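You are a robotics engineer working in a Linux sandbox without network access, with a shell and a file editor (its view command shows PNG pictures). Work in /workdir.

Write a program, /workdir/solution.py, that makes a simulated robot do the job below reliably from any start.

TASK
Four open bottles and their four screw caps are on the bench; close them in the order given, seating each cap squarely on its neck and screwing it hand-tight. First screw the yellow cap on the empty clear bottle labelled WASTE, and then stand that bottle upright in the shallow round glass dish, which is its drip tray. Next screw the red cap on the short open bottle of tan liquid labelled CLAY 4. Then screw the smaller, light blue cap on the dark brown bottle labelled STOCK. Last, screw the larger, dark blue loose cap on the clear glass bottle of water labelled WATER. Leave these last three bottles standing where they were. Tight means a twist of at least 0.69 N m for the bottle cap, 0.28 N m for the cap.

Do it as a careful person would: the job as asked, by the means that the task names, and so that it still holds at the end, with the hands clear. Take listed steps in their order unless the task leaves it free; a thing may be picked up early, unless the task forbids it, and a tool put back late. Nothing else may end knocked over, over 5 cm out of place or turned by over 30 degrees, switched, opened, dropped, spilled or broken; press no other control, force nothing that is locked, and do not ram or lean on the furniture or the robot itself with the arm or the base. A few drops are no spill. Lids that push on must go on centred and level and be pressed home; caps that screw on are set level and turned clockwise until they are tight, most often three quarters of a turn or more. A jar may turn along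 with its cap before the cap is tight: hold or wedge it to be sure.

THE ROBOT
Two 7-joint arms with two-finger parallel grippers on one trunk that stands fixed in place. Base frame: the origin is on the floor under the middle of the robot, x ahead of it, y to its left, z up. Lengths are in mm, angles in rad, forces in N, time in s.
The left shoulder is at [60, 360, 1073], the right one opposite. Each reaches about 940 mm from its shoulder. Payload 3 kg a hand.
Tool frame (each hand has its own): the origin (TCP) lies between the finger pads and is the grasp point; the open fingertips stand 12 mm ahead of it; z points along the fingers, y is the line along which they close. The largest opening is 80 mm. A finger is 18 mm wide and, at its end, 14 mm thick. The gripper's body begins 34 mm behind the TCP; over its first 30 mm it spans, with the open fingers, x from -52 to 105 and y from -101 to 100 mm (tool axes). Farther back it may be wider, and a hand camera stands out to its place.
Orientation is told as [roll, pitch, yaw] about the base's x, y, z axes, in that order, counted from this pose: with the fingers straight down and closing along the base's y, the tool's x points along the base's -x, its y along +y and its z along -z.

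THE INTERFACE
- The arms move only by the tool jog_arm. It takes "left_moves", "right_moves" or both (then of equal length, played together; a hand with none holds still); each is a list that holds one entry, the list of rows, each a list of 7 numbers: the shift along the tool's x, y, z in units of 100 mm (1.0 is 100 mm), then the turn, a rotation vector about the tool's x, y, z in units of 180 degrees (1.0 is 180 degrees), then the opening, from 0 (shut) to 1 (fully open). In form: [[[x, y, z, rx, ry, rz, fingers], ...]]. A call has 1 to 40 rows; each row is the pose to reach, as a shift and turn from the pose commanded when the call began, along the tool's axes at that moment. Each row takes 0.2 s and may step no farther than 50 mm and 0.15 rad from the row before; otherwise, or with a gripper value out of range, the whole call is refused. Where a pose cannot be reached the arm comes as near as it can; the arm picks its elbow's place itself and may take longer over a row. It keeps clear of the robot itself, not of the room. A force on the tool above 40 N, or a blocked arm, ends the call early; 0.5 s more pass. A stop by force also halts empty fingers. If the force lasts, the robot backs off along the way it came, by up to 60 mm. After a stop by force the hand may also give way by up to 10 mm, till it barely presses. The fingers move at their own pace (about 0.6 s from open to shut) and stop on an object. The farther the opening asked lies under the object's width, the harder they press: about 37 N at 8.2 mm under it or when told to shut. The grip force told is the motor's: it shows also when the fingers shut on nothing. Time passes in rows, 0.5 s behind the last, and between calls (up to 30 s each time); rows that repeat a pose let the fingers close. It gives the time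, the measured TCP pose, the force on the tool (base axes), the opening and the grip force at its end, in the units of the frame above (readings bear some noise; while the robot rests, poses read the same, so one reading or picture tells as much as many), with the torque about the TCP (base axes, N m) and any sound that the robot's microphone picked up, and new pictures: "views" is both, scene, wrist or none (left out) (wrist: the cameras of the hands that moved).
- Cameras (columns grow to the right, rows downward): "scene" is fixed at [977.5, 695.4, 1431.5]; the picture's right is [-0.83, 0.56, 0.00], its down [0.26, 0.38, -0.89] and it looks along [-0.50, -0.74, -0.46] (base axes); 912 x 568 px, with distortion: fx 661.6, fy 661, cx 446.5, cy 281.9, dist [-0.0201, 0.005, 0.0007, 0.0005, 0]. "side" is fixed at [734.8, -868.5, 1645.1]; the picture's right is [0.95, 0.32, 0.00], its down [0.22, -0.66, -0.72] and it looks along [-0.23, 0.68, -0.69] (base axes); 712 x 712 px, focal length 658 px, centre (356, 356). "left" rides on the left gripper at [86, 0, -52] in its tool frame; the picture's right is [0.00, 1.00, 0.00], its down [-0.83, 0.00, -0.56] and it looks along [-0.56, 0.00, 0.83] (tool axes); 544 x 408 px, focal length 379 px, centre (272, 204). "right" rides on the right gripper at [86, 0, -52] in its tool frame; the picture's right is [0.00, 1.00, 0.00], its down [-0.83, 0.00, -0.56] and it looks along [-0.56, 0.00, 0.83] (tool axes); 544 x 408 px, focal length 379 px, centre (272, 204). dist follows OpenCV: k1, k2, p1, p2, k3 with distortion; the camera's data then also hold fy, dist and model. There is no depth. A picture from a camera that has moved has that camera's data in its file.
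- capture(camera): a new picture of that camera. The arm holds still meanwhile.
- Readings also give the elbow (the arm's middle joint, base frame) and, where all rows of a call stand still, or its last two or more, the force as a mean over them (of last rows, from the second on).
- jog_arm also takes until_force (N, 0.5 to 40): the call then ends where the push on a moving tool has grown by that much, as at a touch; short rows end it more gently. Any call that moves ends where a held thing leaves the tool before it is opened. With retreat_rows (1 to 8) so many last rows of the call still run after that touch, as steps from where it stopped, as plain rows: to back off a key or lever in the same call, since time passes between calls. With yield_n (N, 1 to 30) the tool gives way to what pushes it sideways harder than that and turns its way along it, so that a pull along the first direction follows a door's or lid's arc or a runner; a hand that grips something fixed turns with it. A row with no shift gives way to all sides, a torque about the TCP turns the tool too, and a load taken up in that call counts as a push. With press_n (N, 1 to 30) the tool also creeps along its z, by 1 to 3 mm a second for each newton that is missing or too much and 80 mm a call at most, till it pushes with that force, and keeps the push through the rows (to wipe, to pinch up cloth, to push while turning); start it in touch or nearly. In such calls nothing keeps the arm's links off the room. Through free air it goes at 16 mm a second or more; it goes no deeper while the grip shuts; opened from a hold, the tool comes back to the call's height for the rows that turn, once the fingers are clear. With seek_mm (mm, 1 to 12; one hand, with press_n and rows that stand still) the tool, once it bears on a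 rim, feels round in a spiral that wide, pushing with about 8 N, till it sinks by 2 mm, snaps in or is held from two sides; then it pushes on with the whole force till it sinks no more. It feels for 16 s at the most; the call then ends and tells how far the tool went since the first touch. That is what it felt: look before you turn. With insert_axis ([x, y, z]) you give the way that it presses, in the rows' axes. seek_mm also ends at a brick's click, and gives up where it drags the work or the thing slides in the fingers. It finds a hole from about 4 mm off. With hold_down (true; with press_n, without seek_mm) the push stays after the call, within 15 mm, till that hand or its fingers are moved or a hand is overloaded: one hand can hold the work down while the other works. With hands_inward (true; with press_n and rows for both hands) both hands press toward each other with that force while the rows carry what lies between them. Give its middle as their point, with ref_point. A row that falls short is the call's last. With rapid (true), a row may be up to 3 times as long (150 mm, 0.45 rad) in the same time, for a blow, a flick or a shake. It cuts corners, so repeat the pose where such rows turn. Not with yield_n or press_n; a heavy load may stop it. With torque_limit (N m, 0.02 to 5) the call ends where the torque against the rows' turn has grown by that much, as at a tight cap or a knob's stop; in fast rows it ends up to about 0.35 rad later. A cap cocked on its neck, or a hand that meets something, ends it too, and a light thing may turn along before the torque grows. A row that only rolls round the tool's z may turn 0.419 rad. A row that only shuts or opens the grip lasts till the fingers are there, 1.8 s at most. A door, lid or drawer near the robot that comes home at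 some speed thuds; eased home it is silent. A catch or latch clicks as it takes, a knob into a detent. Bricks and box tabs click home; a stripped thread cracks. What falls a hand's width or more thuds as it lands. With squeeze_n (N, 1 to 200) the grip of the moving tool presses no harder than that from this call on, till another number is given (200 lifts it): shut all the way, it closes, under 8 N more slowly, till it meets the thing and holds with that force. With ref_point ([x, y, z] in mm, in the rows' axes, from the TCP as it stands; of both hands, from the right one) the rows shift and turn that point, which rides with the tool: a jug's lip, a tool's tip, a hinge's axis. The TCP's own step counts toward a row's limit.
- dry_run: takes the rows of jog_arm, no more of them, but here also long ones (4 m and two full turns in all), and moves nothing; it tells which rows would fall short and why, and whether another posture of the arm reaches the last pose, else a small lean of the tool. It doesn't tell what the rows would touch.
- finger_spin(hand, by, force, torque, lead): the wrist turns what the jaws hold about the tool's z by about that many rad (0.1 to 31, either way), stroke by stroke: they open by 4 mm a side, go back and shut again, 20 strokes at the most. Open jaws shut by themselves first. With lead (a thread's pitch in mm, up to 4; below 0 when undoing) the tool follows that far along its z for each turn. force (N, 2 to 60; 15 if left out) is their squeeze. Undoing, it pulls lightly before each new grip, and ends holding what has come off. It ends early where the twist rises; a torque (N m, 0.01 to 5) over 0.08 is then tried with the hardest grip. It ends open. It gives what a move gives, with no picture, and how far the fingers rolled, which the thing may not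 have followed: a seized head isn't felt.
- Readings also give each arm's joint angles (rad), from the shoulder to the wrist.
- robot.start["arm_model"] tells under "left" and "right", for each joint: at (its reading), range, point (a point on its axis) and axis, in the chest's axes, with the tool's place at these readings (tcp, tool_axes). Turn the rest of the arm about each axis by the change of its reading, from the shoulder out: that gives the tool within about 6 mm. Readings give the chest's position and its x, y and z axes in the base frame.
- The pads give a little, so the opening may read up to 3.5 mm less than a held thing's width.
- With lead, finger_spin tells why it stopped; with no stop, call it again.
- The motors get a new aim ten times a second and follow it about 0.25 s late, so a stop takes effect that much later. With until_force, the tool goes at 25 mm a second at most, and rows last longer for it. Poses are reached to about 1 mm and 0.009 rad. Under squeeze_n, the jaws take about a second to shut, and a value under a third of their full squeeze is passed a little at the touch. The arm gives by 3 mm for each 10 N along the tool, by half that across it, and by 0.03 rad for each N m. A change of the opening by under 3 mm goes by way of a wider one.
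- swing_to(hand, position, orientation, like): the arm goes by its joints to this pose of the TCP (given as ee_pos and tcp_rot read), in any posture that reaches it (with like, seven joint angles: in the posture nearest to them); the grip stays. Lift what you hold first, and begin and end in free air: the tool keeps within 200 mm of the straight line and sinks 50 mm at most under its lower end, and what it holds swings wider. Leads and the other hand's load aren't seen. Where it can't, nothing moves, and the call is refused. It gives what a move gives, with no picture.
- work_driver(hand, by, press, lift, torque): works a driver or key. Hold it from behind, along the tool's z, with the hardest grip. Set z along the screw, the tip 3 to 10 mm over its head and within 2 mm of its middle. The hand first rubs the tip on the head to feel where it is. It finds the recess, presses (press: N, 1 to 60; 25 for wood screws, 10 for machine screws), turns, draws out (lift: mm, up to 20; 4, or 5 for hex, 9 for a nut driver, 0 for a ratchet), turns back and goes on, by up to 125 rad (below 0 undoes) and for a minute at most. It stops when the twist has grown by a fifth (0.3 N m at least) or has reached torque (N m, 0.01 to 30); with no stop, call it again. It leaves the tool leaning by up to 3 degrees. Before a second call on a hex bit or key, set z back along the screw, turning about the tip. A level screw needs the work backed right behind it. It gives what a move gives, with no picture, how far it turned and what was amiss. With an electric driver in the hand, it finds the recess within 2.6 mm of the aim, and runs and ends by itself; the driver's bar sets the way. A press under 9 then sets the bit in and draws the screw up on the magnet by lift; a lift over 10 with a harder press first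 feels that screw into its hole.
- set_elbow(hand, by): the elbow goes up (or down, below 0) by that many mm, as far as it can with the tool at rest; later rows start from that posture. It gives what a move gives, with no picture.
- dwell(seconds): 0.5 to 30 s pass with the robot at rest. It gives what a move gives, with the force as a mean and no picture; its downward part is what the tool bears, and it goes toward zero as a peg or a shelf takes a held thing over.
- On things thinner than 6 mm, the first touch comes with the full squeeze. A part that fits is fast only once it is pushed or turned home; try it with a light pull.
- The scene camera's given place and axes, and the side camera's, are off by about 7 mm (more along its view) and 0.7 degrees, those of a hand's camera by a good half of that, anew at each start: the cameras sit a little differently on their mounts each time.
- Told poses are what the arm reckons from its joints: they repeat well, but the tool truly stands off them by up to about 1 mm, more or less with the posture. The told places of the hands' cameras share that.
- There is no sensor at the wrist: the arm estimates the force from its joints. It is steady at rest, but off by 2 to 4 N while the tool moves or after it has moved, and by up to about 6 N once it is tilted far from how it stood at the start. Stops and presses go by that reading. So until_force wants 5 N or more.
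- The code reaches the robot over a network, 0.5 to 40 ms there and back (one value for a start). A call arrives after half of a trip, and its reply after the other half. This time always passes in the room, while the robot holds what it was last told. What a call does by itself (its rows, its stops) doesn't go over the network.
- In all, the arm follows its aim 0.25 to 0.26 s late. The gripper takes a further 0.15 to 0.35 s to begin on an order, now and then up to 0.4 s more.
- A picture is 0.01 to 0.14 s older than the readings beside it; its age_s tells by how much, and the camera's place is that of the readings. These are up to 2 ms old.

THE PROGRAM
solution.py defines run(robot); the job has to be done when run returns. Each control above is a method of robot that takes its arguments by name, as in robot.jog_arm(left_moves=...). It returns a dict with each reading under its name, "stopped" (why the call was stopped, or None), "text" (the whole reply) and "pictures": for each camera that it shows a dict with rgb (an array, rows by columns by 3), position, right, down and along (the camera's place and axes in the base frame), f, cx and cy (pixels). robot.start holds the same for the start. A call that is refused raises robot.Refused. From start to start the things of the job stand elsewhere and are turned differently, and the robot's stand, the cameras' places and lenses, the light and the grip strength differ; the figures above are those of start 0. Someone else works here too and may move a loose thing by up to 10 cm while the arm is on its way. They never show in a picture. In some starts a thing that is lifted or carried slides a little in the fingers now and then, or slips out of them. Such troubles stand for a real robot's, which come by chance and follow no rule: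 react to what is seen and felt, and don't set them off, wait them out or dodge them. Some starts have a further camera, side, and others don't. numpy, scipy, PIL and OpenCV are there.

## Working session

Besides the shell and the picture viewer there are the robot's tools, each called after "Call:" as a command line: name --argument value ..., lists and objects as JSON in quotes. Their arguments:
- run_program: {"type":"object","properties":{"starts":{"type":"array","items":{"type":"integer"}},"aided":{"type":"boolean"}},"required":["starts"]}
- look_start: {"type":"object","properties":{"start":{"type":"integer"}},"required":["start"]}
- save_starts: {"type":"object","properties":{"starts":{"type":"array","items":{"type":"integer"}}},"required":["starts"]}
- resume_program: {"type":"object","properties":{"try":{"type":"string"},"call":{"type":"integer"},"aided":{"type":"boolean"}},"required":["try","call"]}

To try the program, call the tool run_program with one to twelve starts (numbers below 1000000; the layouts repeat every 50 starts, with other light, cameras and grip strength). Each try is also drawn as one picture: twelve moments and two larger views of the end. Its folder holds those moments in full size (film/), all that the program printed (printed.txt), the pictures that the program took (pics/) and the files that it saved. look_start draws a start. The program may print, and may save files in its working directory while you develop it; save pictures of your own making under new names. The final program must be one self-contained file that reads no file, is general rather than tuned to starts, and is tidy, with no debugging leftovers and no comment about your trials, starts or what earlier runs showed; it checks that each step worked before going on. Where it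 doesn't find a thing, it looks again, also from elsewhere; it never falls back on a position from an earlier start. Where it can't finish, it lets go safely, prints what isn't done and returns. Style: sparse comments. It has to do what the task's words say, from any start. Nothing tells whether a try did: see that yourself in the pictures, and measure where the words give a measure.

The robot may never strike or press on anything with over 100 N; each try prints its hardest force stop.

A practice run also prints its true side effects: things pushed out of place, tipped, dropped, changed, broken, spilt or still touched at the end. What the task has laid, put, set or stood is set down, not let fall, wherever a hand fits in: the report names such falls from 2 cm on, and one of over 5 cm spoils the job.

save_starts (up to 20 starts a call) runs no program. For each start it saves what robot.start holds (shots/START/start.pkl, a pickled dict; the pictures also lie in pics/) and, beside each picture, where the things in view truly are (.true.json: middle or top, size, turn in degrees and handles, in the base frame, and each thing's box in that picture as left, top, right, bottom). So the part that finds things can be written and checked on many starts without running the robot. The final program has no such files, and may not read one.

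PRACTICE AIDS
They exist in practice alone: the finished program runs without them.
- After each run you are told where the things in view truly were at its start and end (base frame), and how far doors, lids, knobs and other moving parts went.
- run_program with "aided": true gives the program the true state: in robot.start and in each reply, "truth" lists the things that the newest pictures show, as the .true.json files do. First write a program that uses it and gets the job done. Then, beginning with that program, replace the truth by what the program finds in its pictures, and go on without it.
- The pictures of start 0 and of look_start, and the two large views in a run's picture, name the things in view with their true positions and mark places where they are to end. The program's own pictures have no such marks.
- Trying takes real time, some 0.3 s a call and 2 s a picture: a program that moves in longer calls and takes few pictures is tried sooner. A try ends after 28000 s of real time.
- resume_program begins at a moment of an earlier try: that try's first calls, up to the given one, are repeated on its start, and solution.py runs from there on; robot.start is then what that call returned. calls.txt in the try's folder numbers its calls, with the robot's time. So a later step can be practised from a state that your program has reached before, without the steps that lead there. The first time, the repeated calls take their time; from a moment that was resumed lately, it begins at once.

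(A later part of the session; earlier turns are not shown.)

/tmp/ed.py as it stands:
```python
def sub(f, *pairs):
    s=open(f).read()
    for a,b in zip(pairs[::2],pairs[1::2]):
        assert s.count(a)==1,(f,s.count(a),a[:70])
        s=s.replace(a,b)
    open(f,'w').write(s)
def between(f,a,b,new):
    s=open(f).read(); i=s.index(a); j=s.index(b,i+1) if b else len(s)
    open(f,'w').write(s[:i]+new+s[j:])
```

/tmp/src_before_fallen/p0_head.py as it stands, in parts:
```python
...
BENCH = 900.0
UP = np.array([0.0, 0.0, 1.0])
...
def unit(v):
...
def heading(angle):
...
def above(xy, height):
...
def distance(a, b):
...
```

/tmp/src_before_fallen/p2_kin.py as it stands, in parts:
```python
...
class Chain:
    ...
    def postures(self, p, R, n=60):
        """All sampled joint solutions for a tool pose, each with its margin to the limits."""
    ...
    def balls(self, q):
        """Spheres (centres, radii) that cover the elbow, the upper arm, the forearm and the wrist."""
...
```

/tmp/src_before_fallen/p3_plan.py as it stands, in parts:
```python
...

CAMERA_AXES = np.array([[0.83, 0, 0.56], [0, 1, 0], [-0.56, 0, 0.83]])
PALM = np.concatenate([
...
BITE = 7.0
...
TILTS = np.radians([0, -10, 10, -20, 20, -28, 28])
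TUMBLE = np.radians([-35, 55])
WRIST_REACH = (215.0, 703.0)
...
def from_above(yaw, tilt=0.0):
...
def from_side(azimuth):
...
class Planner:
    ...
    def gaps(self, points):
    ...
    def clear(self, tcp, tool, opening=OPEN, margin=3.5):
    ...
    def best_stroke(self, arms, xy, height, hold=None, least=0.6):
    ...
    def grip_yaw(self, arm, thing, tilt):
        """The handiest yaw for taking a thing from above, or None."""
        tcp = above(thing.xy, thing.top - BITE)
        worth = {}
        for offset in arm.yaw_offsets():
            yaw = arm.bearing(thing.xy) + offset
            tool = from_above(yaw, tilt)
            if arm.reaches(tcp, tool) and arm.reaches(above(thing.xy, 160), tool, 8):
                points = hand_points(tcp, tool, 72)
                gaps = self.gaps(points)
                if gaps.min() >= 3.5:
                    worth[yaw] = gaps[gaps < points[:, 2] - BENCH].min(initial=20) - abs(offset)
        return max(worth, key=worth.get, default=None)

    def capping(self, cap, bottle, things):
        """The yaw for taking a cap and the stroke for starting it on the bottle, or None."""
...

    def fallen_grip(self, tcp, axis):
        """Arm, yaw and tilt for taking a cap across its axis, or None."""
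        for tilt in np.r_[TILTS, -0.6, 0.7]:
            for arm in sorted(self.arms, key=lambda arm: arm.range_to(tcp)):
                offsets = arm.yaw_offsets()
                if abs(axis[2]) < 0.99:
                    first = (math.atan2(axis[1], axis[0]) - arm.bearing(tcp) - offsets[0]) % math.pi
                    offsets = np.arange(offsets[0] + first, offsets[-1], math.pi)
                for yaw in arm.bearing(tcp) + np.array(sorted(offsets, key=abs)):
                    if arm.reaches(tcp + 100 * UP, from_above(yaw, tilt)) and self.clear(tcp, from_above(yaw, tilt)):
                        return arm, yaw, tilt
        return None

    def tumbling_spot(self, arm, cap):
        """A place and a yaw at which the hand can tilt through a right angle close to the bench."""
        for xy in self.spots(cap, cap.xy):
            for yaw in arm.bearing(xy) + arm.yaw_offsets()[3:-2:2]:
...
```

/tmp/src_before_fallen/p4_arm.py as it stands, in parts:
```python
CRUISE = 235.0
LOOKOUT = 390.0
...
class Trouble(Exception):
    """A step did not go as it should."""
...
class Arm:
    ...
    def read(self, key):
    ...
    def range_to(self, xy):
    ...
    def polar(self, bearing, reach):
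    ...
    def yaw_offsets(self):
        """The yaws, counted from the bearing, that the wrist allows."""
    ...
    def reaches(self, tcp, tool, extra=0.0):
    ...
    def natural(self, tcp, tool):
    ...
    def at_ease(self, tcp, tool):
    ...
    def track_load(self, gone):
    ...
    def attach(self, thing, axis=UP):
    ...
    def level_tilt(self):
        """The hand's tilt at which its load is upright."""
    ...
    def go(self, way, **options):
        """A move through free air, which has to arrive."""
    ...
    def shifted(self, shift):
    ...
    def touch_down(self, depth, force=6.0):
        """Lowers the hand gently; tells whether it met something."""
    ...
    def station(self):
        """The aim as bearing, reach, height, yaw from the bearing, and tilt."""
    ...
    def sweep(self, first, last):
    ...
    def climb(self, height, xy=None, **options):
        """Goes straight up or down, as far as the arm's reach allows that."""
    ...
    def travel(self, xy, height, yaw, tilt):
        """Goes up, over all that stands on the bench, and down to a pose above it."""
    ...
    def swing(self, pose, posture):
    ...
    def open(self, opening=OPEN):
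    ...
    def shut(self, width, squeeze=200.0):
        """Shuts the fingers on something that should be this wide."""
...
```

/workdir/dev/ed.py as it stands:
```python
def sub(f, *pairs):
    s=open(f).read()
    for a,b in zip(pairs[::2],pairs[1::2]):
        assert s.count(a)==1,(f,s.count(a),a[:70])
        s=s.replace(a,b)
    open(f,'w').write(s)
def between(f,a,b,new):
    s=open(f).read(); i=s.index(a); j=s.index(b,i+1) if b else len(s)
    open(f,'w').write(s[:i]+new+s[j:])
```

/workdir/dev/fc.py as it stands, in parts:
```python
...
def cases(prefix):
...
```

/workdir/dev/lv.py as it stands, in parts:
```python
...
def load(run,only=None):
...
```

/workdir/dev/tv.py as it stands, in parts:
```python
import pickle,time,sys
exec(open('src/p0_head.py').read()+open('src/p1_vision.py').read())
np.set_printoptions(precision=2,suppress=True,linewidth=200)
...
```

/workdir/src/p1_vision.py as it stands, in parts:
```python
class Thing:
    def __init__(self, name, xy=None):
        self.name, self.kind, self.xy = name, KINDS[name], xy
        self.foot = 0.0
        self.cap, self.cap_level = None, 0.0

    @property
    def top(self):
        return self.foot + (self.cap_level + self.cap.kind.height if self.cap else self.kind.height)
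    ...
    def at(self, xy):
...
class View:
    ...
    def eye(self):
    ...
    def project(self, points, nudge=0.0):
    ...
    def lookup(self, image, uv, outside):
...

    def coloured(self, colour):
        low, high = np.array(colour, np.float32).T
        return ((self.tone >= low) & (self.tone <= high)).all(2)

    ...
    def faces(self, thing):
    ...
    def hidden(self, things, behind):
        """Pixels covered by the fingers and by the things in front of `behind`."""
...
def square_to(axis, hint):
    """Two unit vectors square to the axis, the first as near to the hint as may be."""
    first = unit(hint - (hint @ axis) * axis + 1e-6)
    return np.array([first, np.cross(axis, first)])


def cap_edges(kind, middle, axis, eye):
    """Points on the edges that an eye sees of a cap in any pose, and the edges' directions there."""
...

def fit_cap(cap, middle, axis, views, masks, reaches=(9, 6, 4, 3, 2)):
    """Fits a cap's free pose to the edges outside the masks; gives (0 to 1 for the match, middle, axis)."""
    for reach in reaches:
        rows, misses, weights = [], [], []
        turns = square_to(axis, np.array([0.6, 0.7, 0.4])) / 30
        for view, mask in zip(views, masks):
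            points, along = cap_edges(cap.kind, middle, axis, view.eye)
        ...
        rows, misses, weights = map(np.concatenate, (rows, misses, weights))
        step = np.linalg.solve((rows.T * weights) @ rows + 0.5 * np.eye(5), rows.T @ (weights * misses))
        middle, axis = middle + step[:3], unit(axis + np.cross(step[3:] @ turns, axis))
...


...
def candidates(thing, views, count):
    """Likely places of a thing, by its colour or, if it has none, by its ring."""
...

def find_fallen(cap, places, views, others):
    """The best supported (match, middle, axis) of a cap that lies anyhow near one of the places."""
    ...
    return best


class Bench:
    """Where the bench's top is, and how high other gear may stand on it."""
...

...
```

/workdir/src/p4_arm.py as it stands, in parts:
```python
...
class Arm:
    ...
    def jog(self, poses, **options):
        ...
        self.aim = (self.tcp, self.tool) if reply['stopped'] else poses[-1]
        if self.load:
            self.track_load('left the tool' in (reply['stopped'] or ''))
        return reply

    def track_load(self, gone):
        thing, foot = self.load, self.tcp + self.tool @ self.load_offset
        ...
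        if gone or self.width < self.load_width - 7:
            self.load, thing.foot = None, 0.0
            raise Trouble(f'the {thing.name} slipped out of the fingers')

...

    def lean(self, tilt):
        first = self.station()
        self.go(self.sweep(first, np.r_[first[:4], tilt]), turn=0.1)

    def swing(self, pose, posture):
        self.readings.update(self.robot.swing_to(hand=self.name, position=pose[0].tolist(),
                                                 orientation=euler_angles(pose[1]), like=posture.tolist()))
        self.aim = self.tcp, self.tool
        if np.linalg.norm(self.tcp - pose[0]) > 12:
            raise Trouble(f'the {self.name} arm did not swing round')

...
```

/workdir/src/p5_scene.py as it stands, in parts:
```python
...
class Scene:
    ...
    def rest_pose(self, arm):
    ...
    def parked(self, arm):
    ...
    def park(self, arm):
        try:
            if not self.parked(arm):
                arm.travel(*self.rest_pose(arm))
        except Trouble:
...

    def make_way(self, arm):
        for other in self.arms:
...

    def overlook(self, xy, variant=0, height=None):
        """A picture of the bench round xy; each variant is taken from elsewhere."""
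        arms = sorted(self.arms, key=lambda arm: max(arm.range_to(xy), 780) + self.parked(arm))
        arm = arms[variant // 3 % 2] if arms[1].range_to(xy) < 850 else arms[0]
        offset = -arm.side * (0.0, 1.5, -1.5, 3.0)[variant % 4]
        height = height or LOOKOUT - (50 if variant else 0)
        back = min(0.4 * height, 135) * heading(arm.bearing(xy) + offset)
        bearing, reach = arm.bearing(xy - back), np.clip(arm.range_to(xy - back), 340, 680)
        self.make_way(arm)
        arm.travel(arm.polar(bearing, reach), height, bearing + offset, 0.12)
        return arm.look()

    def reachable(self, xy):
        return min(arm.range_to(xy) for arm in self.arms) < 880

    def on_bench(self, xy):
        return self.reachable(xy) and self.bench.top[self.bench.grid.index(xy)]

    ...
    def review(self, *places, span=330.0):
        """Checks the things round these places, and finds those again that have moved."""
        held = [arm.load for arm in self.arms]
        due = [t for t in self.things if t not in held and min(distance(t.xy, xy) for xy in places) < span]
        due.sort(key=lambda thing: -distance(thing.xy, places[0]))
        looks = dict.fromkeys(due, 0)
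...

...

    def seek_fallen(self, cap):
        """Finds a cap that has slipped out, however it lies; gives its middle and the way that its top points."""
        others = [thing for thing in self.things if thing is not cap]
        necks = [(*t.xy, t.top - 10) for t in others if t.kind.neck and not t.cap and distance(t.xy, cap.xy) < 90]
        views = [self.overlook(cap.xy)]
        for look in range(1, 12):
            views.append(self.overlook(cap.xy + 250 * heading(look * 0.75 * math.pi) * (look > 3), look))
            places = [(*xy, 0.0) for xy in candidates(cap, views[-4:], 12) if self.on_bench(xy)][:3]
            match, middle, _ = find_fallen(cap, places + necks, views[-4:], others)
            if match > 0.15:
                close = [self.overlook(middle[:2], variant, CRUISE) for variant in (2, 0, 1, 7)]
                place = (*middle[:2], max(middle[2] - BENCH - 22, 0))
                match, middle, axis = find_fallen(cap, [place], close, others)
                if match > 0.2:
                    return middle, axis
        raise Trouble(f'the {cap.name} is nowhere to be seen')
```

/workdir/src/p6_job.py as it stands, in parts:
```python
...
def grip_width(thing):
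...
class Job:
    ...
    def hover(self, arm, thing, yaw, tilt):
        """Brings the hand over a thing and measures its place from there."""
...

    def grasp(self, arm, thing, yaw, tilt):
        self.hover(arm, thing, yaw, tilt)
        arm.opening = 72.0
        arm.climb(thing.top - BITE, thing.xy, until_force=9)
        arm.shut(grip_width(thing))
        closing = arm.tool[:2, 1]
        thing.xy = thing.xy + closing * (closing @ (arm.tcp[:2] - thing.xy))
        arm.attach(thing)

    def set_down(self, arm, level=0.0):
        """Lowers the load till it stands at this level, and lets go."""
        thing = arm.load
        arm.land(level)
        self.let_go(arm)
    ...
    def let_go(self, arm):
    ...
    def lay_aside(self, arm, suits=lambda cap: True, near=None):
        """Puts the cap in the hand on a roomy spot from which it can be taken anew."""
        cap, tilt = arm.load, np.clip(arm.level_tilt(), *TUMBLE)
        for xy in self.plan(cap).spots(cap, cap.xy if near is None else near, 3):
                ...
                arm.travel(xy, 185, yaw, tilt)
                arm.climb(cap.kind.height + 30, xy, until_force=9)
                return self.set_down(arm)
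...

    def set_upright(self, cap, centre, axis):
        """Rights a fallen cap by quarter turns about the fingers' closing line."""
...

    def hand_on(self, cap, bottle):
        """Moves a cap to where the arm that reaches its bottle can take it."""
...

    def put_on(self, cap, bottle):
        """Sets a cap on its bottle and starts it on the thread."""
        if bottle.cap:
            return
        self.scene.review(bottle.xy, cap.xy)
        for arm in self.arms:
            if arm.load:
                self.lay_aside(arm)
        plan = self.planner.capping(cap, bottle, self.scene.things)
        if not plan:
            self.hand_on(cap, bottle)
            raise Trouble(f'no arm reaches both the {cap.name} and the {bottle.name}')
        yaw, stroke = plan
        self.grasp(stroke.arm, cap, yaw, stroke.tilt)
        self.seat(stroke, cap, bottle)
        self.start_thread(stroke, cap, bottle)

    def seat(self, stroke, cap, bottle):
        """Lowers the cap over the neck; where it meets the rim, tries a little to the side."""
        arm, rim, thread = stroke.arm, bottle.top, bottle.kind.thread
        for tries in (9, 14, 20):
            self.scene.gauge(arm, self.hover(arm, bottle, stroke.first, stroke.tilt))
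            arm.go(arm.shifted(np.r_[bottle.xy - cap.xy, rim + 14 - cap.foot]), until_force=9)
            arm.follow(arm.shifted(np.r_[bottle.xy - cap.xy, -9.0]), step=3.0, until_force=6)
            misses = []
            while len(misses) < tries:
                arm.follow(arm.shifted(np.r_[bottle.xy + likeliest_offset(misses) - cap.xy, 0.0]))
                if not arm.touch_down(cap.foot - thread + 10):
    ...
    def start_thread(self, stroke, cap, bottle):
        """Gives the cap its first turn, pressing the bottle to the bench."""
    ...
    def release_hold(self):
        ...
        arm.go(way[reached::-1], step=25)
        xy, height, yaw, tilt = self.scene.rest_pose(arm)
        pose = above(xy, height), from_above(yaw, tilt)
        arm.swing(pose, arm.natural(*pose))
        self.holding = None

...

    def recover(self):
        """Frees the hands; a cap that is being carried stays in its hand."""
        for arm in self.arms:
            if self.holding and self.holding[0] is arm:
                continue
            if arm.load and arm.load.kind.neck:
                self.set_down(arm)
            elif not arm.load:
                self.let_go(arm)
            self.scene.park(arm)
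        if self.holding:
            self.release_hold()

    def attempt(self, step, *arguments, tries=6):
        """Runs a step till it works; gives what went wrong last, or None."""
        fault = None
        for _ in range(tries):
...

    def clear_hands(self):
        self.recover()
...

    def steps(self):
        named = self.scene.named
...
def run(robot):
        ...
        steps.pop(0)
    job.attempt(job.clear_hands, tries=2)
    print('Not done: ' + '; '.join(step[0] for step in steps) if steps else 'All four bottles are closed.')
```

View /workdir/v/m.png

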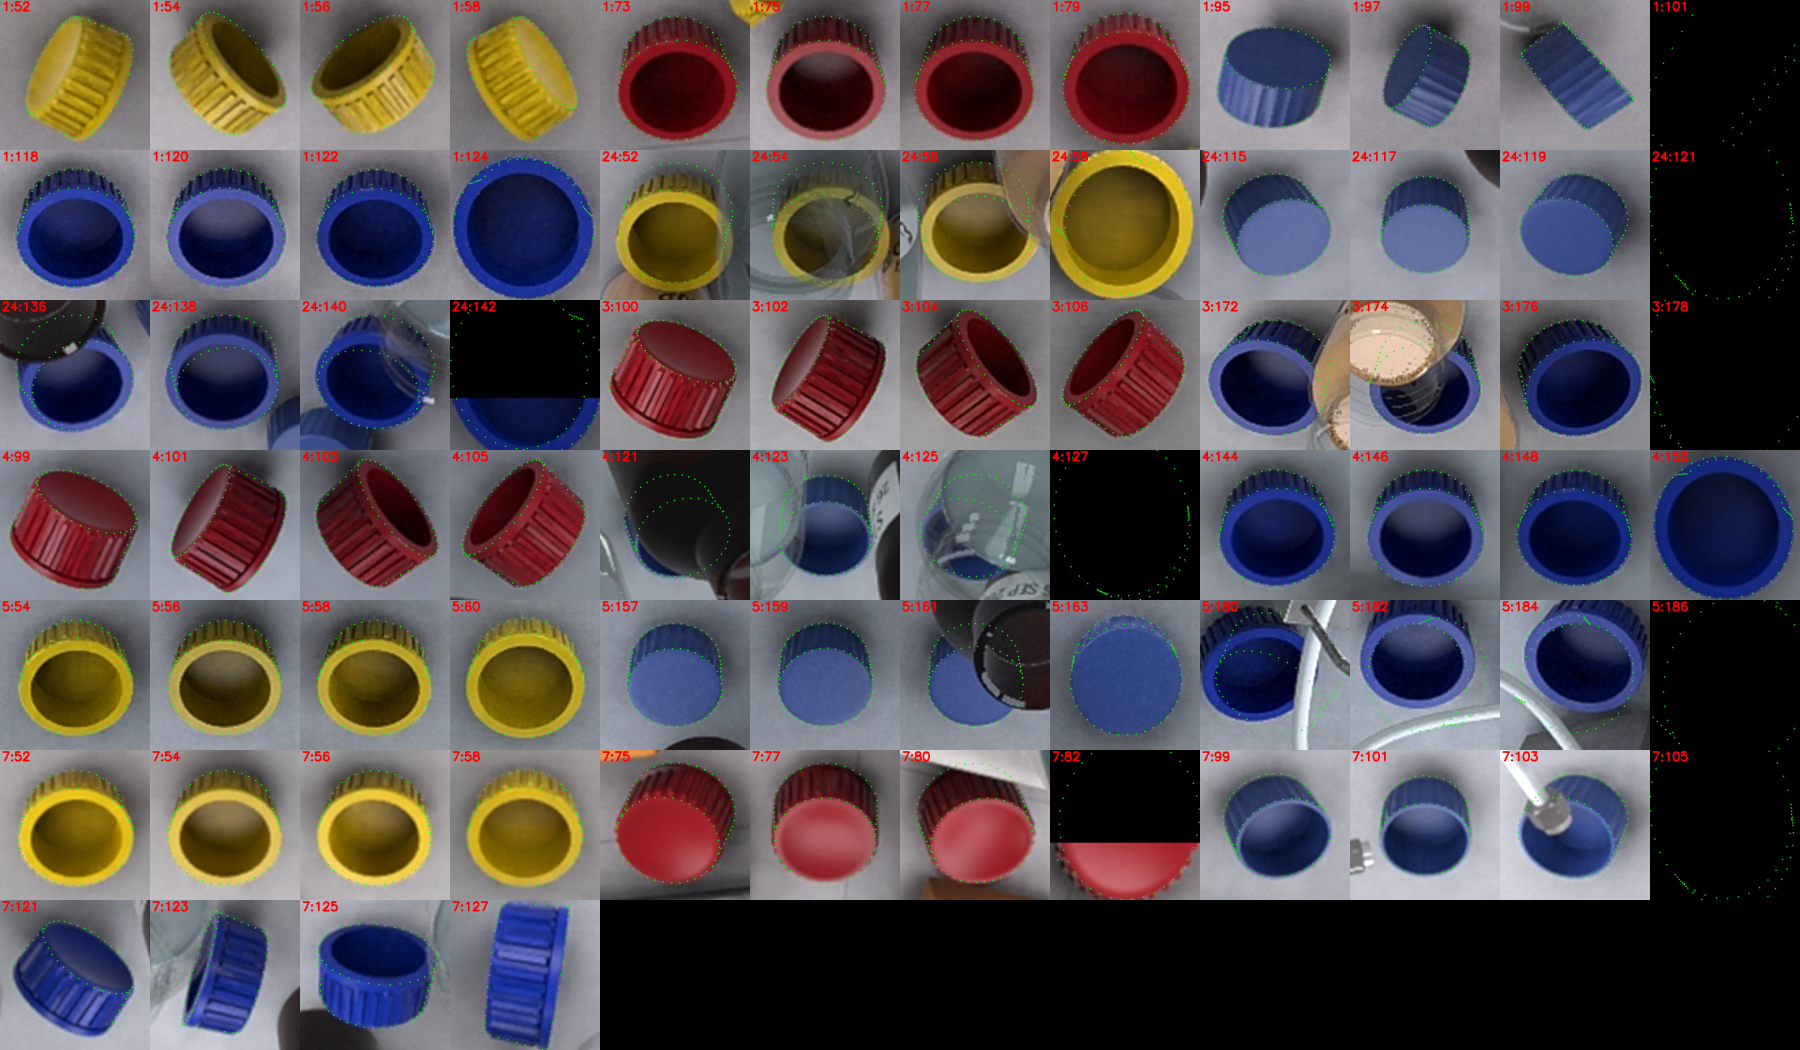

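```bash
cd /workdir && python3 - <<'EOF'
exec(open('dev/ed.py').read())
sub('src/p1_vision.py','''def fit_cap(cap, middle, axis, views, masks, reaches=(9, 6, 4, 3, 2)):
    """Fits a cap's free pose to the edges outside the masks; gives (0 to 1 for the match, middle, axis)."""
''','''def fit_cap(cap, middle, axis, views, masks, reaches=(9, 6, 4, 3, 2), free=(1, 1, 1, 1, 1)):
    """Fits a cap's x, y, z, yaw and lean to the edges outside the masks; gives (match from 0 to 1, middle, axis)."""
''','square_to(axis, np.array([0.6, 0.7, 0.4])) / 30','square_to(axis, UP + [1e-3, 0, 0]) / 30',
'''rows + 0.5 * np.eye(5), rows.T''','''rows + np.diag(np.where(free, 0.5, 1e9)), rows.T''',
'unit(hint - (hint @ axis) * axis + 1e-6)','unit(hint - (hint @ axis) * axis)')
between('src/p1_vision.py','def find_fallen','class Bench','''def resting_poses(kind, xy, level):
    """Ways in which a cap may lie, as (middle, axis, what is free, likelihood)."""
    ways = [(0.0, 1, (1, 1, 0, 0, 0), 1.0), (math.pi, 1, (1, 1, 0, 0, 0), 1.0), (math.pi / 2, 12, (1, 1, 1, 1, 0), 0.9),
            (0.6, 6, (1, 1, 1, 1, 1), 0.65), (math.pi - 0.6, 6, (1, 1, 1, 1, 1), 0.65)]
    for lean, count, free, likelihood in ways:
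        middle = above(xy, level + kind.radius * math.sin(lean) + kind.height / 2 * abs(math.cos(lean)))
        for angle in np.arange(count) * 2 * math.pi / count:
            yield middle, np.r_[math.sin(lean) * heading(angle), math.cos(lean)], free, likelihood


def is_hollow(cap, middle, views, masks):
    """Of a cap that lies flat: its top is brighter than its side, its inner wall is not."""
    ratios = []
    for view, mask in zip(views, masks):
        angles = np.linspace(-0.9, 0.9, 15)
        arc = cap.kind.radius * np.c_[np.cos(angles), np.sin(angles)] @ square_to(UP, view.eye - middle)
        face, side = (view.sample(view.tone[..., 2], middle + points, mask)
                      for points in (cap.kind.height / 2 * UP - 0.62 * arc, arc))
        if min(len(face), len(side)) > 3:
            ratios.append(np.median(face) / np.median(side))
    return ratios


def find_fallen(cap, places, views, others):
    """The best supported (match, middle, axis) of a cap that lies anyhow near one of the places."""
    best = (0.0, None, None)
    colours = [view.coloured(cap.kind.colour) for view in views]
    for xy, level in places:
        twin = cap.at(xy)
        twin.foot = level
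        masks = [view.hidden(others, twin) for view in views]
        for middle, axis, free, likelihood in resting_poses(cap.kind, xy, level):
            match, middle, axis = fit_cap(cap, middle, axis, views, masks, (14, 10, 7, 5, 3, 2), free)
            inner = middle + 0.6 * (cap_edges(cap.kind, middle, axis, views[-1].eye)[0] - middle)
            shown = np.concatenate([v.sample(colour, inner, mask) for v, colour, mask in zip(views, colours, masks)])
            match *= likelihood * min(shown.sum() / (0.5 * len(shown) + 1), 1)
            if match > best[0]:
                best = (match, middle, axis)
    return best


''')
sub('src/p1_vision.py','''    def coloured(self''','''    def sample(self, image, points, mask):
        uv = self.project(points)
        return self.lookup(image, uv, 0)[self.lookup(mask, uv, 1) == 0]

    def coloured(self''')
EOF
cat > dev/fc2.py <<'EOF'
exec(open('dev/fc.py').read().split("\nif __name__")[0])
for run,name,views,mid,ax,T in cases(sys.argv[1]):
    al=views[-1].T;cap=al[name];others=[t for t in al.values() if t is not cap];t0=time.time()
    c=np.array(T[-1]['centre'])
    for vs in (views,views[:3]):
        m,mid,ax=find_fallen(cap,[(c[:2]+[3,-4],0)],vs,others)
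        tw=cap.at(mid[:2])
        print(run[4:],name,'%.2f'%m,mid-c,ax,T[-1]['tilt'],np.array(is_hollow(cap,mid,vs,[v.hidden(others,tw) for v in vs])) if abs(ax[2])>.9 else '','%.1fs'%(time.time()-t0))
EOF
OMP_NUM_THREADS=1 python3 dev/fc2.py 012
cat > dev/ho.py <<'EOF'
exec(open('dev/lv.py').read().split("if __name__")[0])
class R: start=pickle.load(open('shots/0/start.pkl','rb'))
job=Job(R)
for X in (420,480,540,600):
  for arm in job.arms:
    out=[]
    for label,M in [('g%d'%a,Rot.from_rotvec([0,math.radians(a),0])) for a in (-35,0,35)]+[('t%d'%a,Rot.from_rotvec([0,0,math.radians(a)])) for a in (-90,90)]:
        tool=from_side(-arm.side*math.pi/2)@M.as_matrix();p=above((X,0),340)
        q,m=arm.chain.postures(p,tool,240)
        if not len(q): out.append(label+' none');continue
        n=arm.natural(p,tool);c,r=arm.chain.balls(n)
        out.append(f"{label} best {m.max():.2f} nat {np.minimum(n-arm.chain.lo,arm.chain.hi-n).min():.2f} low {(c[:,2]-r).min()-900:.0f}"+(f" {n}" if X==480 else ''))
    print(X,arm.name,' | '.join(out))
EOF
OMP_NUM_THREADS=1 python3 dev/ho.py
```

```text
start1 yellow cap 0.48 [ 0.25  0.02 -0.22] [ 0.73 -0.69  0.  ] 90  0.4s
start1 yellow cap 0.47 [ 0.27  0.05 -0.26] [ 0.73 -0.69 -0.  ] 90  0.8s
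start1 red cap 0.61 [ 0.13 -0.05  0.5 ] [-0.  0. -1.] 180 [0.82 0.77 0.71 0.81] 0.4s
start1 red cap 0.62 [ 0.01 -0.05  0.5 ] [-0.  0. -1.] 180 [0.82 0.77 0.72] 0.7s
start1 light blue cap 0.56 [ 0.82  0.28 -0.59] [-0.82 -0.57 -0.  ] 90  0.4s
start1 light blue cap 0.56 [ 0.82  0.28 -0.59] [-0.82 -0.57 -0.  ] 90  0.7s
start1 dark blue cap 0.41 [-0.31 -0.81 -0.  ] [-0.  0. -1.] 180 [0.78 0.79 0.78 0.68] 0.4s
start1 dark blue cap 0.50 [-0.76 -0.7  -0.  ] [-0.  0. -1.] 180 [0.75 0.78 0.78] 0.7s
start24 yellow cap 0.56 [-1.03 -0.95 -1.  ] [ 0.  0. -1.] 177 [0.93 1.19 0.83] 0.4s
start24 yellow cap 0.57 [-0.95 -0.92 -1.  ] [-0.  0. -1.] 177 [0.91 1.19] 0.7s
start24 light blue cap 0.67 [-0.1   0.16 -0.  ] [-0. -0. -1.] 0 [2.07 2.   1.47] 0.4s
start24 light blue cap 0.67 [-0.1   0.16 -0.  ] [-0. -0. -1.] 0 [2.07 2.   1.47] 0.7s
start24 dark blue cap 0.58 [ 0.2   0.26 -0.  ] [-0. -0. -1.] 180 [0.77 0.7 ] 0.4s
start24 dark blue cap 0.58 [ 0.27  0.14 -0.  ] [-0.  0. -1.] 180 [0.77 0.7 ] 0.8s
start3 red cap 0.53 [-0.96 -0.84 -0.17] [-0.64 -0.77 -0.  ] 90  0.4s
start3 red cap 0.55 [-0.89 -0.8  -0.32] [-0.64 -0.77  0.  ] 90  0.8s
start3 dark blue cap 0.61 [-0.72 -0.13 -0.  ] [-0.  0. -1.] 180 [0.84 0.85] 0.4s
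start3 dark blue cap 0.61 [-0.72 -0.13 -0.  ] [-0.  0. -1.] 180 [0.84 0.85] 0.8s
start4 red cap 0.51 [-0.09 -1.01  0.24] [-0.57 -0.82 -0.  ] 90  0.4s
start4 red cap 0.52 [-0.08 -0.94  0.16] [-0.57 -0.82 -0.  ] 90  0.7s
start4 light blue cap 0.11 [ 3.85 -0.32 -3.15] [ 0.9   0.44 -0.  ] 180  0.4s
start4 light blue cap 0.14 [-0.37  0.36 -0.  ] [0. 0. 1.] 180 [0.8] 0.7s
start4 dark blue cap 0.49 [-0.47 -1.35 -0.  ] [-0.  0. -1.] 180 [0.8  0.7  0.71 0.67] 0.4s
start4 dark blue cap 0.50 [-0.66 -1.21 -0.  ] [-0.  0. -1.] 180 [0.82 0.7  0.7 ] 0.8s
start5 yellow cap 0.65 [-0.08  0.02 -0.  ] [-0.  0. -1.] 180 [0.89 0.9  0.89 0.95] 0.4s
start5 yellow cap 0.67 [-0.19 -0.08 -0.  ] [-0.  0. -1.] 180 [0.89 0.9  0.94] 0.8s
start5 light blue cap 0.50 [-0.07  0.27  0.  ] [-0. -0. -1.] 0 [1.56 0.99] 0.5s
start5 light blue cap 0.56 [0.06 0.19 0.  ] [-0. -0. -1.] 0 [1.56] 0.8s
start5 dark blue cap 0.52 [-0.85  0.65 -0.  ] [-0.  0. -1.] 180 [1.03 0.78 0.77] 0.4s
start5 dark blue cap 0.52 [-0.87  0.67 -0.  ] [-0.  0. -1.] 180 [1.03 0.78 0.77] 0.8s
start7 yellow cap 0.54 [ 0.45 -1.28 -0.  ] [-0.  0. -1.] 180 [0.93 0.95 0.9  0.98] 0.4s
start7 yellow cap 0.55 [ 0.24 -1.33 -0.  ] [-0.  0. -1.] 180 [0.94 0.95 0.9 ] 0.8s
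start7 red cap 0.55 [ 0.58 -0.59  0.5 ] [ 0. -0.  1.] 0 [2.02 2.24 2.63] 0.4s
start7 red cap 0.57 [ 0.63 -0.59  0.5 ] [ 0. -0.  1.] 0 [2.02 2.24 2.63] 0.8s
start7 light blue cap 0.45 [ 0.04 -0.48 -0.  ] [ 0. -0.  1.] 180 [0.7  0.8  0.78] 0.4s
start7 light blue cap 0.45 [ 0.04 -0.48 -0.  ] [ 0. -0.  1.] 180 [0.7  0.8  0.78] 0.8s
start7 dark blue cap 0.43 [ 0.17 -0.2   0.54] [-0.08  1.    0.  ] 90  0.4s
start7 dark blue cap 0.42 [0.3  0.09 0.34] [-0.09  1.    0.  ] 90  0.7s
420 left g-35 best 0.57 nat 0.43 low 258 | g0 best 0.56 nat 0.55 low 259 | g35 best 0.54 nat 0.45 low 159 | t-90 best 0.45 nat 0.02 low 254 | t90 best 0.57 nat 0.55 low 259
420 right g-35 best 0.57 nat 0.43 low 258 | g0 best 0.56 nat 0.55 low 259 | g35 best 0.54 nat 0.45 low 159 | t-90 best 0.57 nat 0.55 low 259 | t90 best 0.45 nat 0.02 low 254
480 left g-35 best 0.62 nat 0.48 low 261 [ 0.61 -0.28 -0.08  2.17  1.02  0.95  1.6 ] | g0 best 0.72 nat 0.71 low 261 [ 0.49 -0.25 -0.06  2.33  1.77  1.19  1.02] | g35 best 0.69 nat 0.60 low 159 [ 0.53 -0.05 -0.13  2.42  2.26  1.76  0.71] | t-90 best 0.48 nat 0.02 low 255 [-0.48 -0.38  0.79  2.34  1.93  1.46 -3.62] | t90 best 0.71 nat 0.71 low 261 [ 0.17 -0.26  0.23  2.33  1.81  1.26 -0.53]
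480 right g-35 best 0.62 nat 0.48 low 261 [ 0.6  -0.28 -0.07  2.17  1.02  0.95  1.6 ] | g0 best 0.72 nat 0.71 low 261 [ 0.49 -0.25 -0.07  2.33  1.77  1.19  1.02] | g35 best 0.69 nat 0.60 low 159 [ 0.54 -0.05 -0.14  2.42  2.26  1.76  0.71] | t-90 best 0.71 nat 0.71 low 261 [ 0.17 -0.26  0.23  2.33  1.81  1.26 -0.53] | t90 best 0.48 nat 0.02 low 255 [-0.48 -0.38  0.79  2.34  1.93  1.46 -3.62]
540 left g-35 best 0.62 nat 0.53 low 260 | g0 best 0.88 nat 0.88 low 259 | g35 best 0.85 nat 0.63 low 159 | t-90 best 0.50 nat 0.46 low 156 | t90 best 0.88 nat 0.88 low 259
540 right g-35 best 0.62 nat 0.50 low 260 | g0 best 0.88 nat 0.88 low 259 | g35 best 0.86 nat 0.63 low 159 | t-90 best 0.89 nat 0.89 low 259 | t90 best 0.50 nat 0.46 low 156
600 left g-35 best 0.62 nat 0.50 low 254 | g0 best 1.01 nat 1.01 low 251 | g35 best 1.04 nat 0.65 low 159 | t-90 best 0.52 nat 0.02 low 252 | t90 best 1.07 nat 1.07 low 252
600 right g-35 best 0.62 nat 0.50 low 254 | g0 best 1.01 nat 1.01 low 251 | g35 best 1.04 nat 0.65 low 159 | t-90 best 1.08 nat 1.08 low 252 | t90 best 0.52 nat 0.02 low 252
```

```bash
cd /workdir && grep -B4 "TROUBLE overlook" runs/01[012]_*/log.txt | grep -v "find\|confirm\|trace" | cut -c1-330 | head -30; cat > dev/hol.py <<'EOF'
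exec(open('dev/lv.py').read().split("if __name__")[0])
R={}
for r in sorted(glob.glob('runs/011_*')):
    V,D=load(r[5:],range(60))
    for v in V.values():
        for t in v.T.values():
            if 'cap' in t.name and t.foot==0 and v.d['load']!=t.name and v.faces(t):
                R.setdefault(t.name,[]).extend(is_hollow(t,above(t.xy,t.kind.height/2),[v],[v.hidden(list(v.T.values()),t)]))
for k,x in R.items(): print(k,len(x),np.percentile(x,[0,3,10,50,100]))
EOF
OMP_NUM_THREADS=1 python3 dev/hol.py
```

```text
runs/010_start6/log.txt-199 t= 412.4 >> overlook [642.6   41.18] 3
runs/010_start6/log.txt-200 t= 416.3      jog l 16  p=[ 448.5  545.2 1290. ] r=[-0.2  0.  25.4] F=[ 0.3 -0.3 -1.9] M=[-0.03  0.1   0.02] w=54.7 g=30.9  (7.1s)
runs/010_start6/log.txt-201 t= 421.0      jog r 20  p=[ 645.5 -224.3 1256.4] r=[ -0.1   4.7 131.8] F=[ 0.3  0.  -0.7] M=[0.05 0.11 0.11] w=72.0 g=0.1  (7.9s)
runs/010_start6/log.txt-202 t= 423.4      jog r 9  p=[ 630.9   -5.  1242.4] r=[   0.     6.7 -159.8] F=[ 0.2  0.4 -0.5] M=[-0.01  0.16  0.02] w=72.0 g=0.0 ['right hand out of reach, approached as far as the arm can: row 9 (row 9: joint 1 at its end (1 is at the shoul'] (3.7s)
runs/010_start6/log.txt:202 t= 423.4 !! TROUBLE overlook Trouble('the right hand did not get through')
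--
runs/010_start6/log.txt-219 t= 456.2 >> overlook [642.6   41.18] 3
runs/010_start6/log.txt-220 t= 460.2      jog l 16  p=[ 447.4  545.6 1290. ] r=[ 0.2  0.1 25.6] F=[-0.3  0.8 -1.9] M=[-0.05 -0.02  0.12] w=54.7 g=30.8  (6.8s)
runs/010_start6/log.txt-221 t= 464.7      jog r 20  p=[ 646.2 -224.2 1255.1] r=[ -0.1   4.7 131.9] F=[-0.3  0.  -1.7] M=[-0.1  -0.09  0.09] w=72.0 g=0.1  (6.5s)
runs/010_start6/log.txt-222 t= 467.2      jog r 9  p=[ 631.8   -6.  1241.2] r=[  -0.1    7.  -160.3] F=[-0.2  1.8 -0.8] M=[-0.31  0.05  0.14] w=72.0 g=0.1 ['right hand out of reach, approached as far as the arm can: row 9 (row 9: joint 1 at its end (1 is at the shoul'] (4.0s)
runs/010_start6/log.txt:222 t= 467.2 !! TROUBLE overlook Trouble('the right hand did not get through')
--
runs/011_start16/log.txt-592 t=1182.8 >> overlook [ 255.3 -462.2] 5
runs/011_start16/log.txt-593 t=1183.6      jog l 12  p=[ 388.4 -141.8 1241.2] r=[  0.1   6.7 -57. ] F=[-1.   0.2  0. ] M=[-0.11 -0.13 -0.04] w=72.0 g=0.0 ['left hand out of reach, approached as far as the arm can: row 1 (row 1: the arm would meet the other arm; shor'] (0.8s)
runs/011_start16/log.txt:593 t=1183.6 !! TROUBLE overlook Trouble('the left hand did not get through')
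dark blue cap 61 [1.17 1.2  1.27 1.71 2.33]
yellow cap 59 [1.   1.14 1.43 1.93 2.48]
red cap 83 [1.22 1.25 1.29 1.58 2.15]
light blue cap 84 [1.08 1.13 1.19 1.38 1.97]
```

```bash
cd /workdir && python3 - <<'EOF'
exec(open('dev/ed.py').read())
sub('src/p1_vision.py','''            ratios.append(np.median(face) / np.median(side))
    return ratios
''','''            ratio *= np.median(face) / np.median(side) / 1.05
    return ratio < 1
''','''    ratios = []
''','''    ratio = 1.0
''','''            if match > best[0]:
                best = (match, middle, axis)
''','''            if match > best[0]:
                if abs(axis[2]) > 0.95:
                    axis = axis * np.sign(axis[2]) * (-1 if is_hollow(cap, middle, views, masks) else 1)
                best = (match, middle, axis)
''','''        self.cap, self.cap_level = None, 0.0

''','''        self.cap, self.cap_level = None, 0.0
        self.fallen = self.occupied = False

''')
sub('src/p2_kin.py','''CAMERA_AXES = np''','''CAMERA_PLACE = np.array([86.0, 0.0, -52.0])
CAMERA_AXES = np''')
sub('src/p3_plan.py','TUMBLE = np.radians([-35, 55])','STEEPEST = np.radians([-33, 45])',
'''                if gaps.min() >= 3.5:
                    worth''','''                if gaps.min() >= 3.5 and (abs(tilt) < 0.5 or arm.at_ease(tcp, tool)):
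                    worth''')
between('src/p3_plan.py','    def fallen_grip',None,'''    def fallen_grip(self, tcp, axis):
        """Arm, yaw and tilt for taking a cap across its axis and as squarely as may be, or None."""
        worth = {}
        for arm in self.arms:
            offsets = arm.yaw_offsets()
            if abs(axis[2]) < 0.99:
                first = (math.atan2(axis[1], axis[0]) - arm.bearing(tcp) - offsets[0]) % math.pi
                offsets = np.arange(offsets[0] + first, offsets[-1], math.pi)
            for offset in offsets:
                yaw = arm.bearing(tcp) + offset
                for tilt in np.r_[TILTS, STEEPEST]:
                    tool = from_above(yaw, tilt)
                    if arm.reaches(tcp + 60 * UP, tool) and self.clear(tcp, tool, 72) and arm.at_ease(tcp, tool):
                        worth[arm, yaw, tilt] = -tool[:, 2] @ axis - abs(offset) / 50 - arm.range_to(tcp) / 2000
        return max(worth, key=worth.get, default=None)
''')
sub('src/p4_arm.py','''            self.load, thing.foot = None, 0.0
''','''            self.load, thing.foot, thing.fallen = None, 0.0, True
''','''    def swing(self, pose, posture):
''','''    def swing(self, pose, posture=None):
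        posture = self.natural(*pose) if posture is None else posture
''','''        if np.linalg.norm(self.tcp - pose[0]) > 12:
            raise Trouble(f'the {self.name} arm did not swing round')''','''        if self.load:
            self.track_load()
        if np.linalg.norm(self.tcp - pose[0]) > 12:
            raise Trouble(f'the {self.name} arm did not swing round')''','def track_load(self, gone):','def track_load(self, gone=False):',
'''        pose = above(xy, height), from_above(yaw, tilt)
        self.swing(pose, self.natural(*pose))
''','''        self.swing((above(xy, height), from_above(yaw, tilt)))
''','''    def lean(self, tilt):
        first = self.station()
        self.go(self.sweep(first, np.r_[first[:4], tilt]), turn=0.1)

''','')
between('src/p5_scene.py','    def overlook','    def reachable','''    def overlook(self, xy, variant=0, height=None):
        """A picture of the bench round xy; each variant is taken from elsewhere."""
        arms = sorted(self.arms, key=lambda arm: max(arm.range_to(xy), 780) + self.parked(arm))
        arm = arms[variant // 4 % 2] if arms[1].range_to(xy) < 850 else arms[0]
        offset, tilt = ((0.0, 0.12), (1.5, 0.12), (-1.5, 0.12), (3.0, 0.5))[variant % 4]
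        offset, height = -arm.side * offset, height or LOOKOUT - (50 if variant else 0)
        eye, sight = np.array([CAMERA_PLACE, CAMERA_AXES[2]]) @ from_above(arm.bearing(xy) + offset, tilt).T
        place = xy - (eye - sight * (height + eye[2] - 35) / sight[2])[:2]
        bearing, reach = arm.bearing(place), np.clip(arm.range_to(place), 300 + 340 * tilt, 640 + 340 * tilt)
        self.make_way(arm)
        try:
            arm.travel(arm.polar(bearing, reach), height, bearing + offset, tilt)
        except Trouble:
            self.park(arm)
        return arm.look()

''')
sub('src/p5_scene.py','''    def make_way''','''    def swing_back(self, arm):
        xy, height, yaw, tilt = self.rest_pose(arm)
        arm.swing((above(xy, height), from_above(yaw, tilt)))

    def make_way''','''        try:
            if not self.parked(arm):''','''        if arm.tool[2, 2] > -0.6:
            return self.swing_back(arm)
        try:
            if not self.parked(arm):''',
'''        held = [arm.load for arm in self.arms]
        due = [t for t in self.things if t not in held and min(distance(t.xy, xy) for xy in places) < span]
''','''        due = [t for t in self.things if not t.occupied and min(distance(t.xy, xy) for xy in places) < span]
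''')
between('src/p5_scene.py','    def seek_fallen',None,'''    def seek_fallen(self, cap):
        """Finds a cap that has slipped out, however it lies; gives its middle and the way that its top points."""
        others = [thing for thing in self.things if thing is not cap]
        necks = [(t.xy, level) for t in others if t.kind.neck and not t.cap and distance(t.xy, cap.xy) < 90
                 for level in (t.kind.thread, t.top)]
        views = [self.overlook(cap.xy)]
        for look in (1, 3, 2, *range(4, 12)):
            views.append(self.overlook(cap.xy + 250 * heading(look * 0.75 * math.pi) * (look > 3), look))
            places = [(xy, 0.0) for some in (views[-4:], views[-1:]) for xy in candidates(cap, some, 4)
                      if self.on_bench(xy)]
            match, middle, _ = find_fallen(cap, places + necks, views[-4:], others)
            if match > 0.13:
                close = [self.overlook(middle[:2], variant, CRUISE) for variant in (2, 0, 1, 3)]
                match, middle, axis = find_fallen(cap, [(middle[:2], 0.0)] + necks, close, others)
                if match > 0.25:
                    return middle, axis
        raise Trouble(f'the {cap.name} is nowhere to be seen')
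''')
sub('src/p6_job.py','*TUMBLE)','*STEEPEST)','''        xy, height, yaw, tilt = self.scene.rest_pose(arm)
        pose = above(xy, height), from_above(yaw, tilt)
        arm.swing(pose, arm.natural(*pose))
''','''        self.scene.swing_back(arm)
''','''arm.climb(cap.kind.height + 30, xy''','''arm.climb(cap.kind.height + 35, xy''')
between('src/p6_job.py','    def set_upright','    def hand_on','''    def retrieve(self, cap, bottle):
        """Sees to it that a cap that has slipped out is upright again, on the bench or on its neck."""
        for _ in range(4):
            middle, axis = self.scene.seek_fallen(cap)
            upper = axis if axis[2] > -0.3 else -axis
            foot = middle - cap.kind.height / 2 * upper
            cap.xy, cap.foot = foot[:2], foot[2] - BENCH
            on_neck = distance(cap.xy, bottle.xy) < 4 and cap.foot < bottle.kind.thread + 5
            if axis[2] > 0.985 and (cap.foot < 7 or on_neck):
                cap.fallen = False
                return
            tcp = middle + axis * axis[2] * (cap.kind.height / 2 - BITE)
            grip = self.plan(cap).fallen_grip(tcp, upper)
            if not grip:
                raise Trouble(f'no hand fits round the {cap.name}')
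            arm, yaw, tilt = grip
            self.scene.make_way(arm)
            arm.travel(tcp, 205, yaw, tilt)
            self.grip(arm, cap, tcp, upper)
            arm.climb(185, step=25)
            if axis @ arm.tool[:, 2] > 0.8:
                arm = self.turn_over(arm)
            self.lay_aside(arm, near=middle[:2])
        raise Trouble(f'the {cap.name} does not come to lie upright')

    def turn_over(self, giver):
        """Passes a cap that is held by its open end to the other hand, which takes it by its top."""
        cap, taker = giver.load, next(arm for arm in self.arms if arm is not giver)
        tool = from_side(-giver.side * math.pi / 2) @ Rot.from_euler('y', giver.level_tilt()).as_matrix()
        facing = from_side(giver.side * math.pi / 2) @ Rot.from_euler('z', taker.side * math.pi / 2).as_matrix()
        ahead = facing[:, 2]
        self.scene.park(giver)
        giver.swing((above((560, 0), LOOKOUT), tool))
        tcp = above(cap.xy, cap.foot) + BITE * ahead
        taker.open()
        taker.swing((tcp - 80 * ahead, facing))
        try:
            taker.go([(tcp, facing)], step=15, until_force=9)
            taker.shut(grip_width(cap))
            giver.open()
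            foot = tcp + (cap.kind.height - BITE) * ahead
            cap.xy, cap.foot = foot[:2], foot[2] - BENCH
            taker.attach(cap, -ahead)
        finally:
            if not taker.load:
                taker.open()
            giver.go(giver.shifted(110 * ahead), step=25)
        self.scene.park(giver)
        self.scene.park(taker)
        return taker

''')
between('src/p6_job.py','    def put_on','    def seat','''    def put_on(self, cap, bottle):
        """Sets a cap on its bottle and starts it on the thread."""
        if bottle.cap:
            return
        if cap.fallen:
            self.retrieve(cap, bottle)
        if cap.foot > 50:
            return self.start_in_place(cap, bottle)
        self.scene.review(bottle.xy, cap.xy)
        plan = self.planner.capping(cap, bottle, self.scene.things)
        if not plan:
            self.hand_on(cap, bottle)
            raise Trouble(f'no arm reaches both the {cap.name} and the {bottle.name}')
        yaw, stroke = plan
        self.grasp(stroke.arm, cap, yaw, stroke.tilt)
        self.seat(stroke, cap, bottle)
        self.start_thread(stroke, cap, bottle)

    def start_in_place(self, cap, bottle):
        stroke = self.plan(cap, bottle).best_stroke(self.arms, bottle.xy, bottle.kind.height)
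        if not stroke:
            raise Trouble(f'no hand fits round the {cap.name}')
        self.grasp(stroke.arm, cap, stroke.first, stroke.tilt)
        stroke.arm.touch_down(8)
        self.start_thread(stroke, cap, bottle)

''')
between('src/p6_job.py','    def grasp','    def set_down','''    def grasp(self, arm, thing, yaw, tilt):
        self.hover(arm, thing, yaw, tilt)
        self.grip(arm, thing, above(thing.xy, thing.top - BITE))

    def grip(self, arm, thing, tcp, axis=UP):
        arm.opening = 72.0
        arm.climb(tcp[2] - BENCH, tcp, until_force=9)
        arm.shut(grip_width(thing))
        closing = arm.tool[:2, 1]
        thing.xy = thing.xy + closing * (closing @ (arm.tcp[:2] - thing.xy))
        arm.attach(thing, axis)

''')
between('src/p6_job.py','    def recover','    def attempt','''    def recover(self):
        """Sets down what the hands hold and takes them out of the way."""
        for arm in sorted(self.arms, key=lambda arm: arm.load is not None):
            if self.holding and self.holding[0] is arm:
                continue
            if arm.load and arm.load.kind.neck:
                self.set_down(arm)
            elif arm.load:
                self.lay_aside(arm)
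            else:
                self.let_go(arm)
            self.scene.park(arm)
        if self.holding:
            self.release_hold()

''')
between('src/p6_job.py','    def clear_hands','    def steps','')
sub('src/p6_job.py','job.attempt(job.clear_hands, tries=2)','job.attempt(job.recover, tries=2)')
EOF
grep -n "def lay_aside" -A16 src/p6_job.py
```

```text
76:    def lay_aside(self, arm, suits=lambda cap: True, near=None):
77-        """Puts the cap in the hand on a roomy spot from which it can be taken anew."""
78-        cap, tilt = arm.load, np.clip(arm.level_tilt(), *TUMBLE)
79-        for xy in self.plan(cap).spots(cap, cap.xy if near is None else near, 3):
80-            laid = Thing(cap.name, xy)
81-            yaw = self.plan(cap).grip_yaw(arm, laid, tilt)
82-            if yaw is not None and suits(laid):
83-                self.scene.make_way(arm)
84-                arm.travel(xy, 185, yaw, tilt)
85-                arm.climb(cap.kind.height + 30, xy, until_force=9)
86-                return self.set_down(arm)
87-        raise Trouble(f'there is no room to lay the {cap.name} down')
88-
89-    def set_upright(self, cap, centre, axis):
90-        """Rights a fallen cap by quarter turns about the fingers' closing line."""
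91-        def grip_point():
92-            return centre + axis * (cap.kind.height / 2 - 2) * (1 if axis[2] > -0.3 else -1)Traceback (most recent call last):
  File "<stdin>", line 20, in <module>
  File "<string>", line 4, in sub
AssertionError: ('src/p2_kin.py', 0, 'CAMERA_AXES = np')
```

```bash
cd /workdir && ls -t /tmp/bash_jobs.*/ | head -3; d=$(ls -td /tmp/bash_jobs.*/* | sed -n 2p); ls $d; grep -n "CAMERA_AXES = " src/*.py; grep -n "fallen = " src/p1_vision.py
```

```text
767f5870e3e4
__pycache__
build.sh
dev
lg.sh
mont.py
pics
runs
shots
solution.py
src
start0
summ.py
v
src/p3_plan.py:11:CAMERA_AXES = np.array([[0.83, 0, 0.56], [0, 1, 0], [-0.56, 0, 0.83]])
8:        self.fallen = self.occupied = False
```

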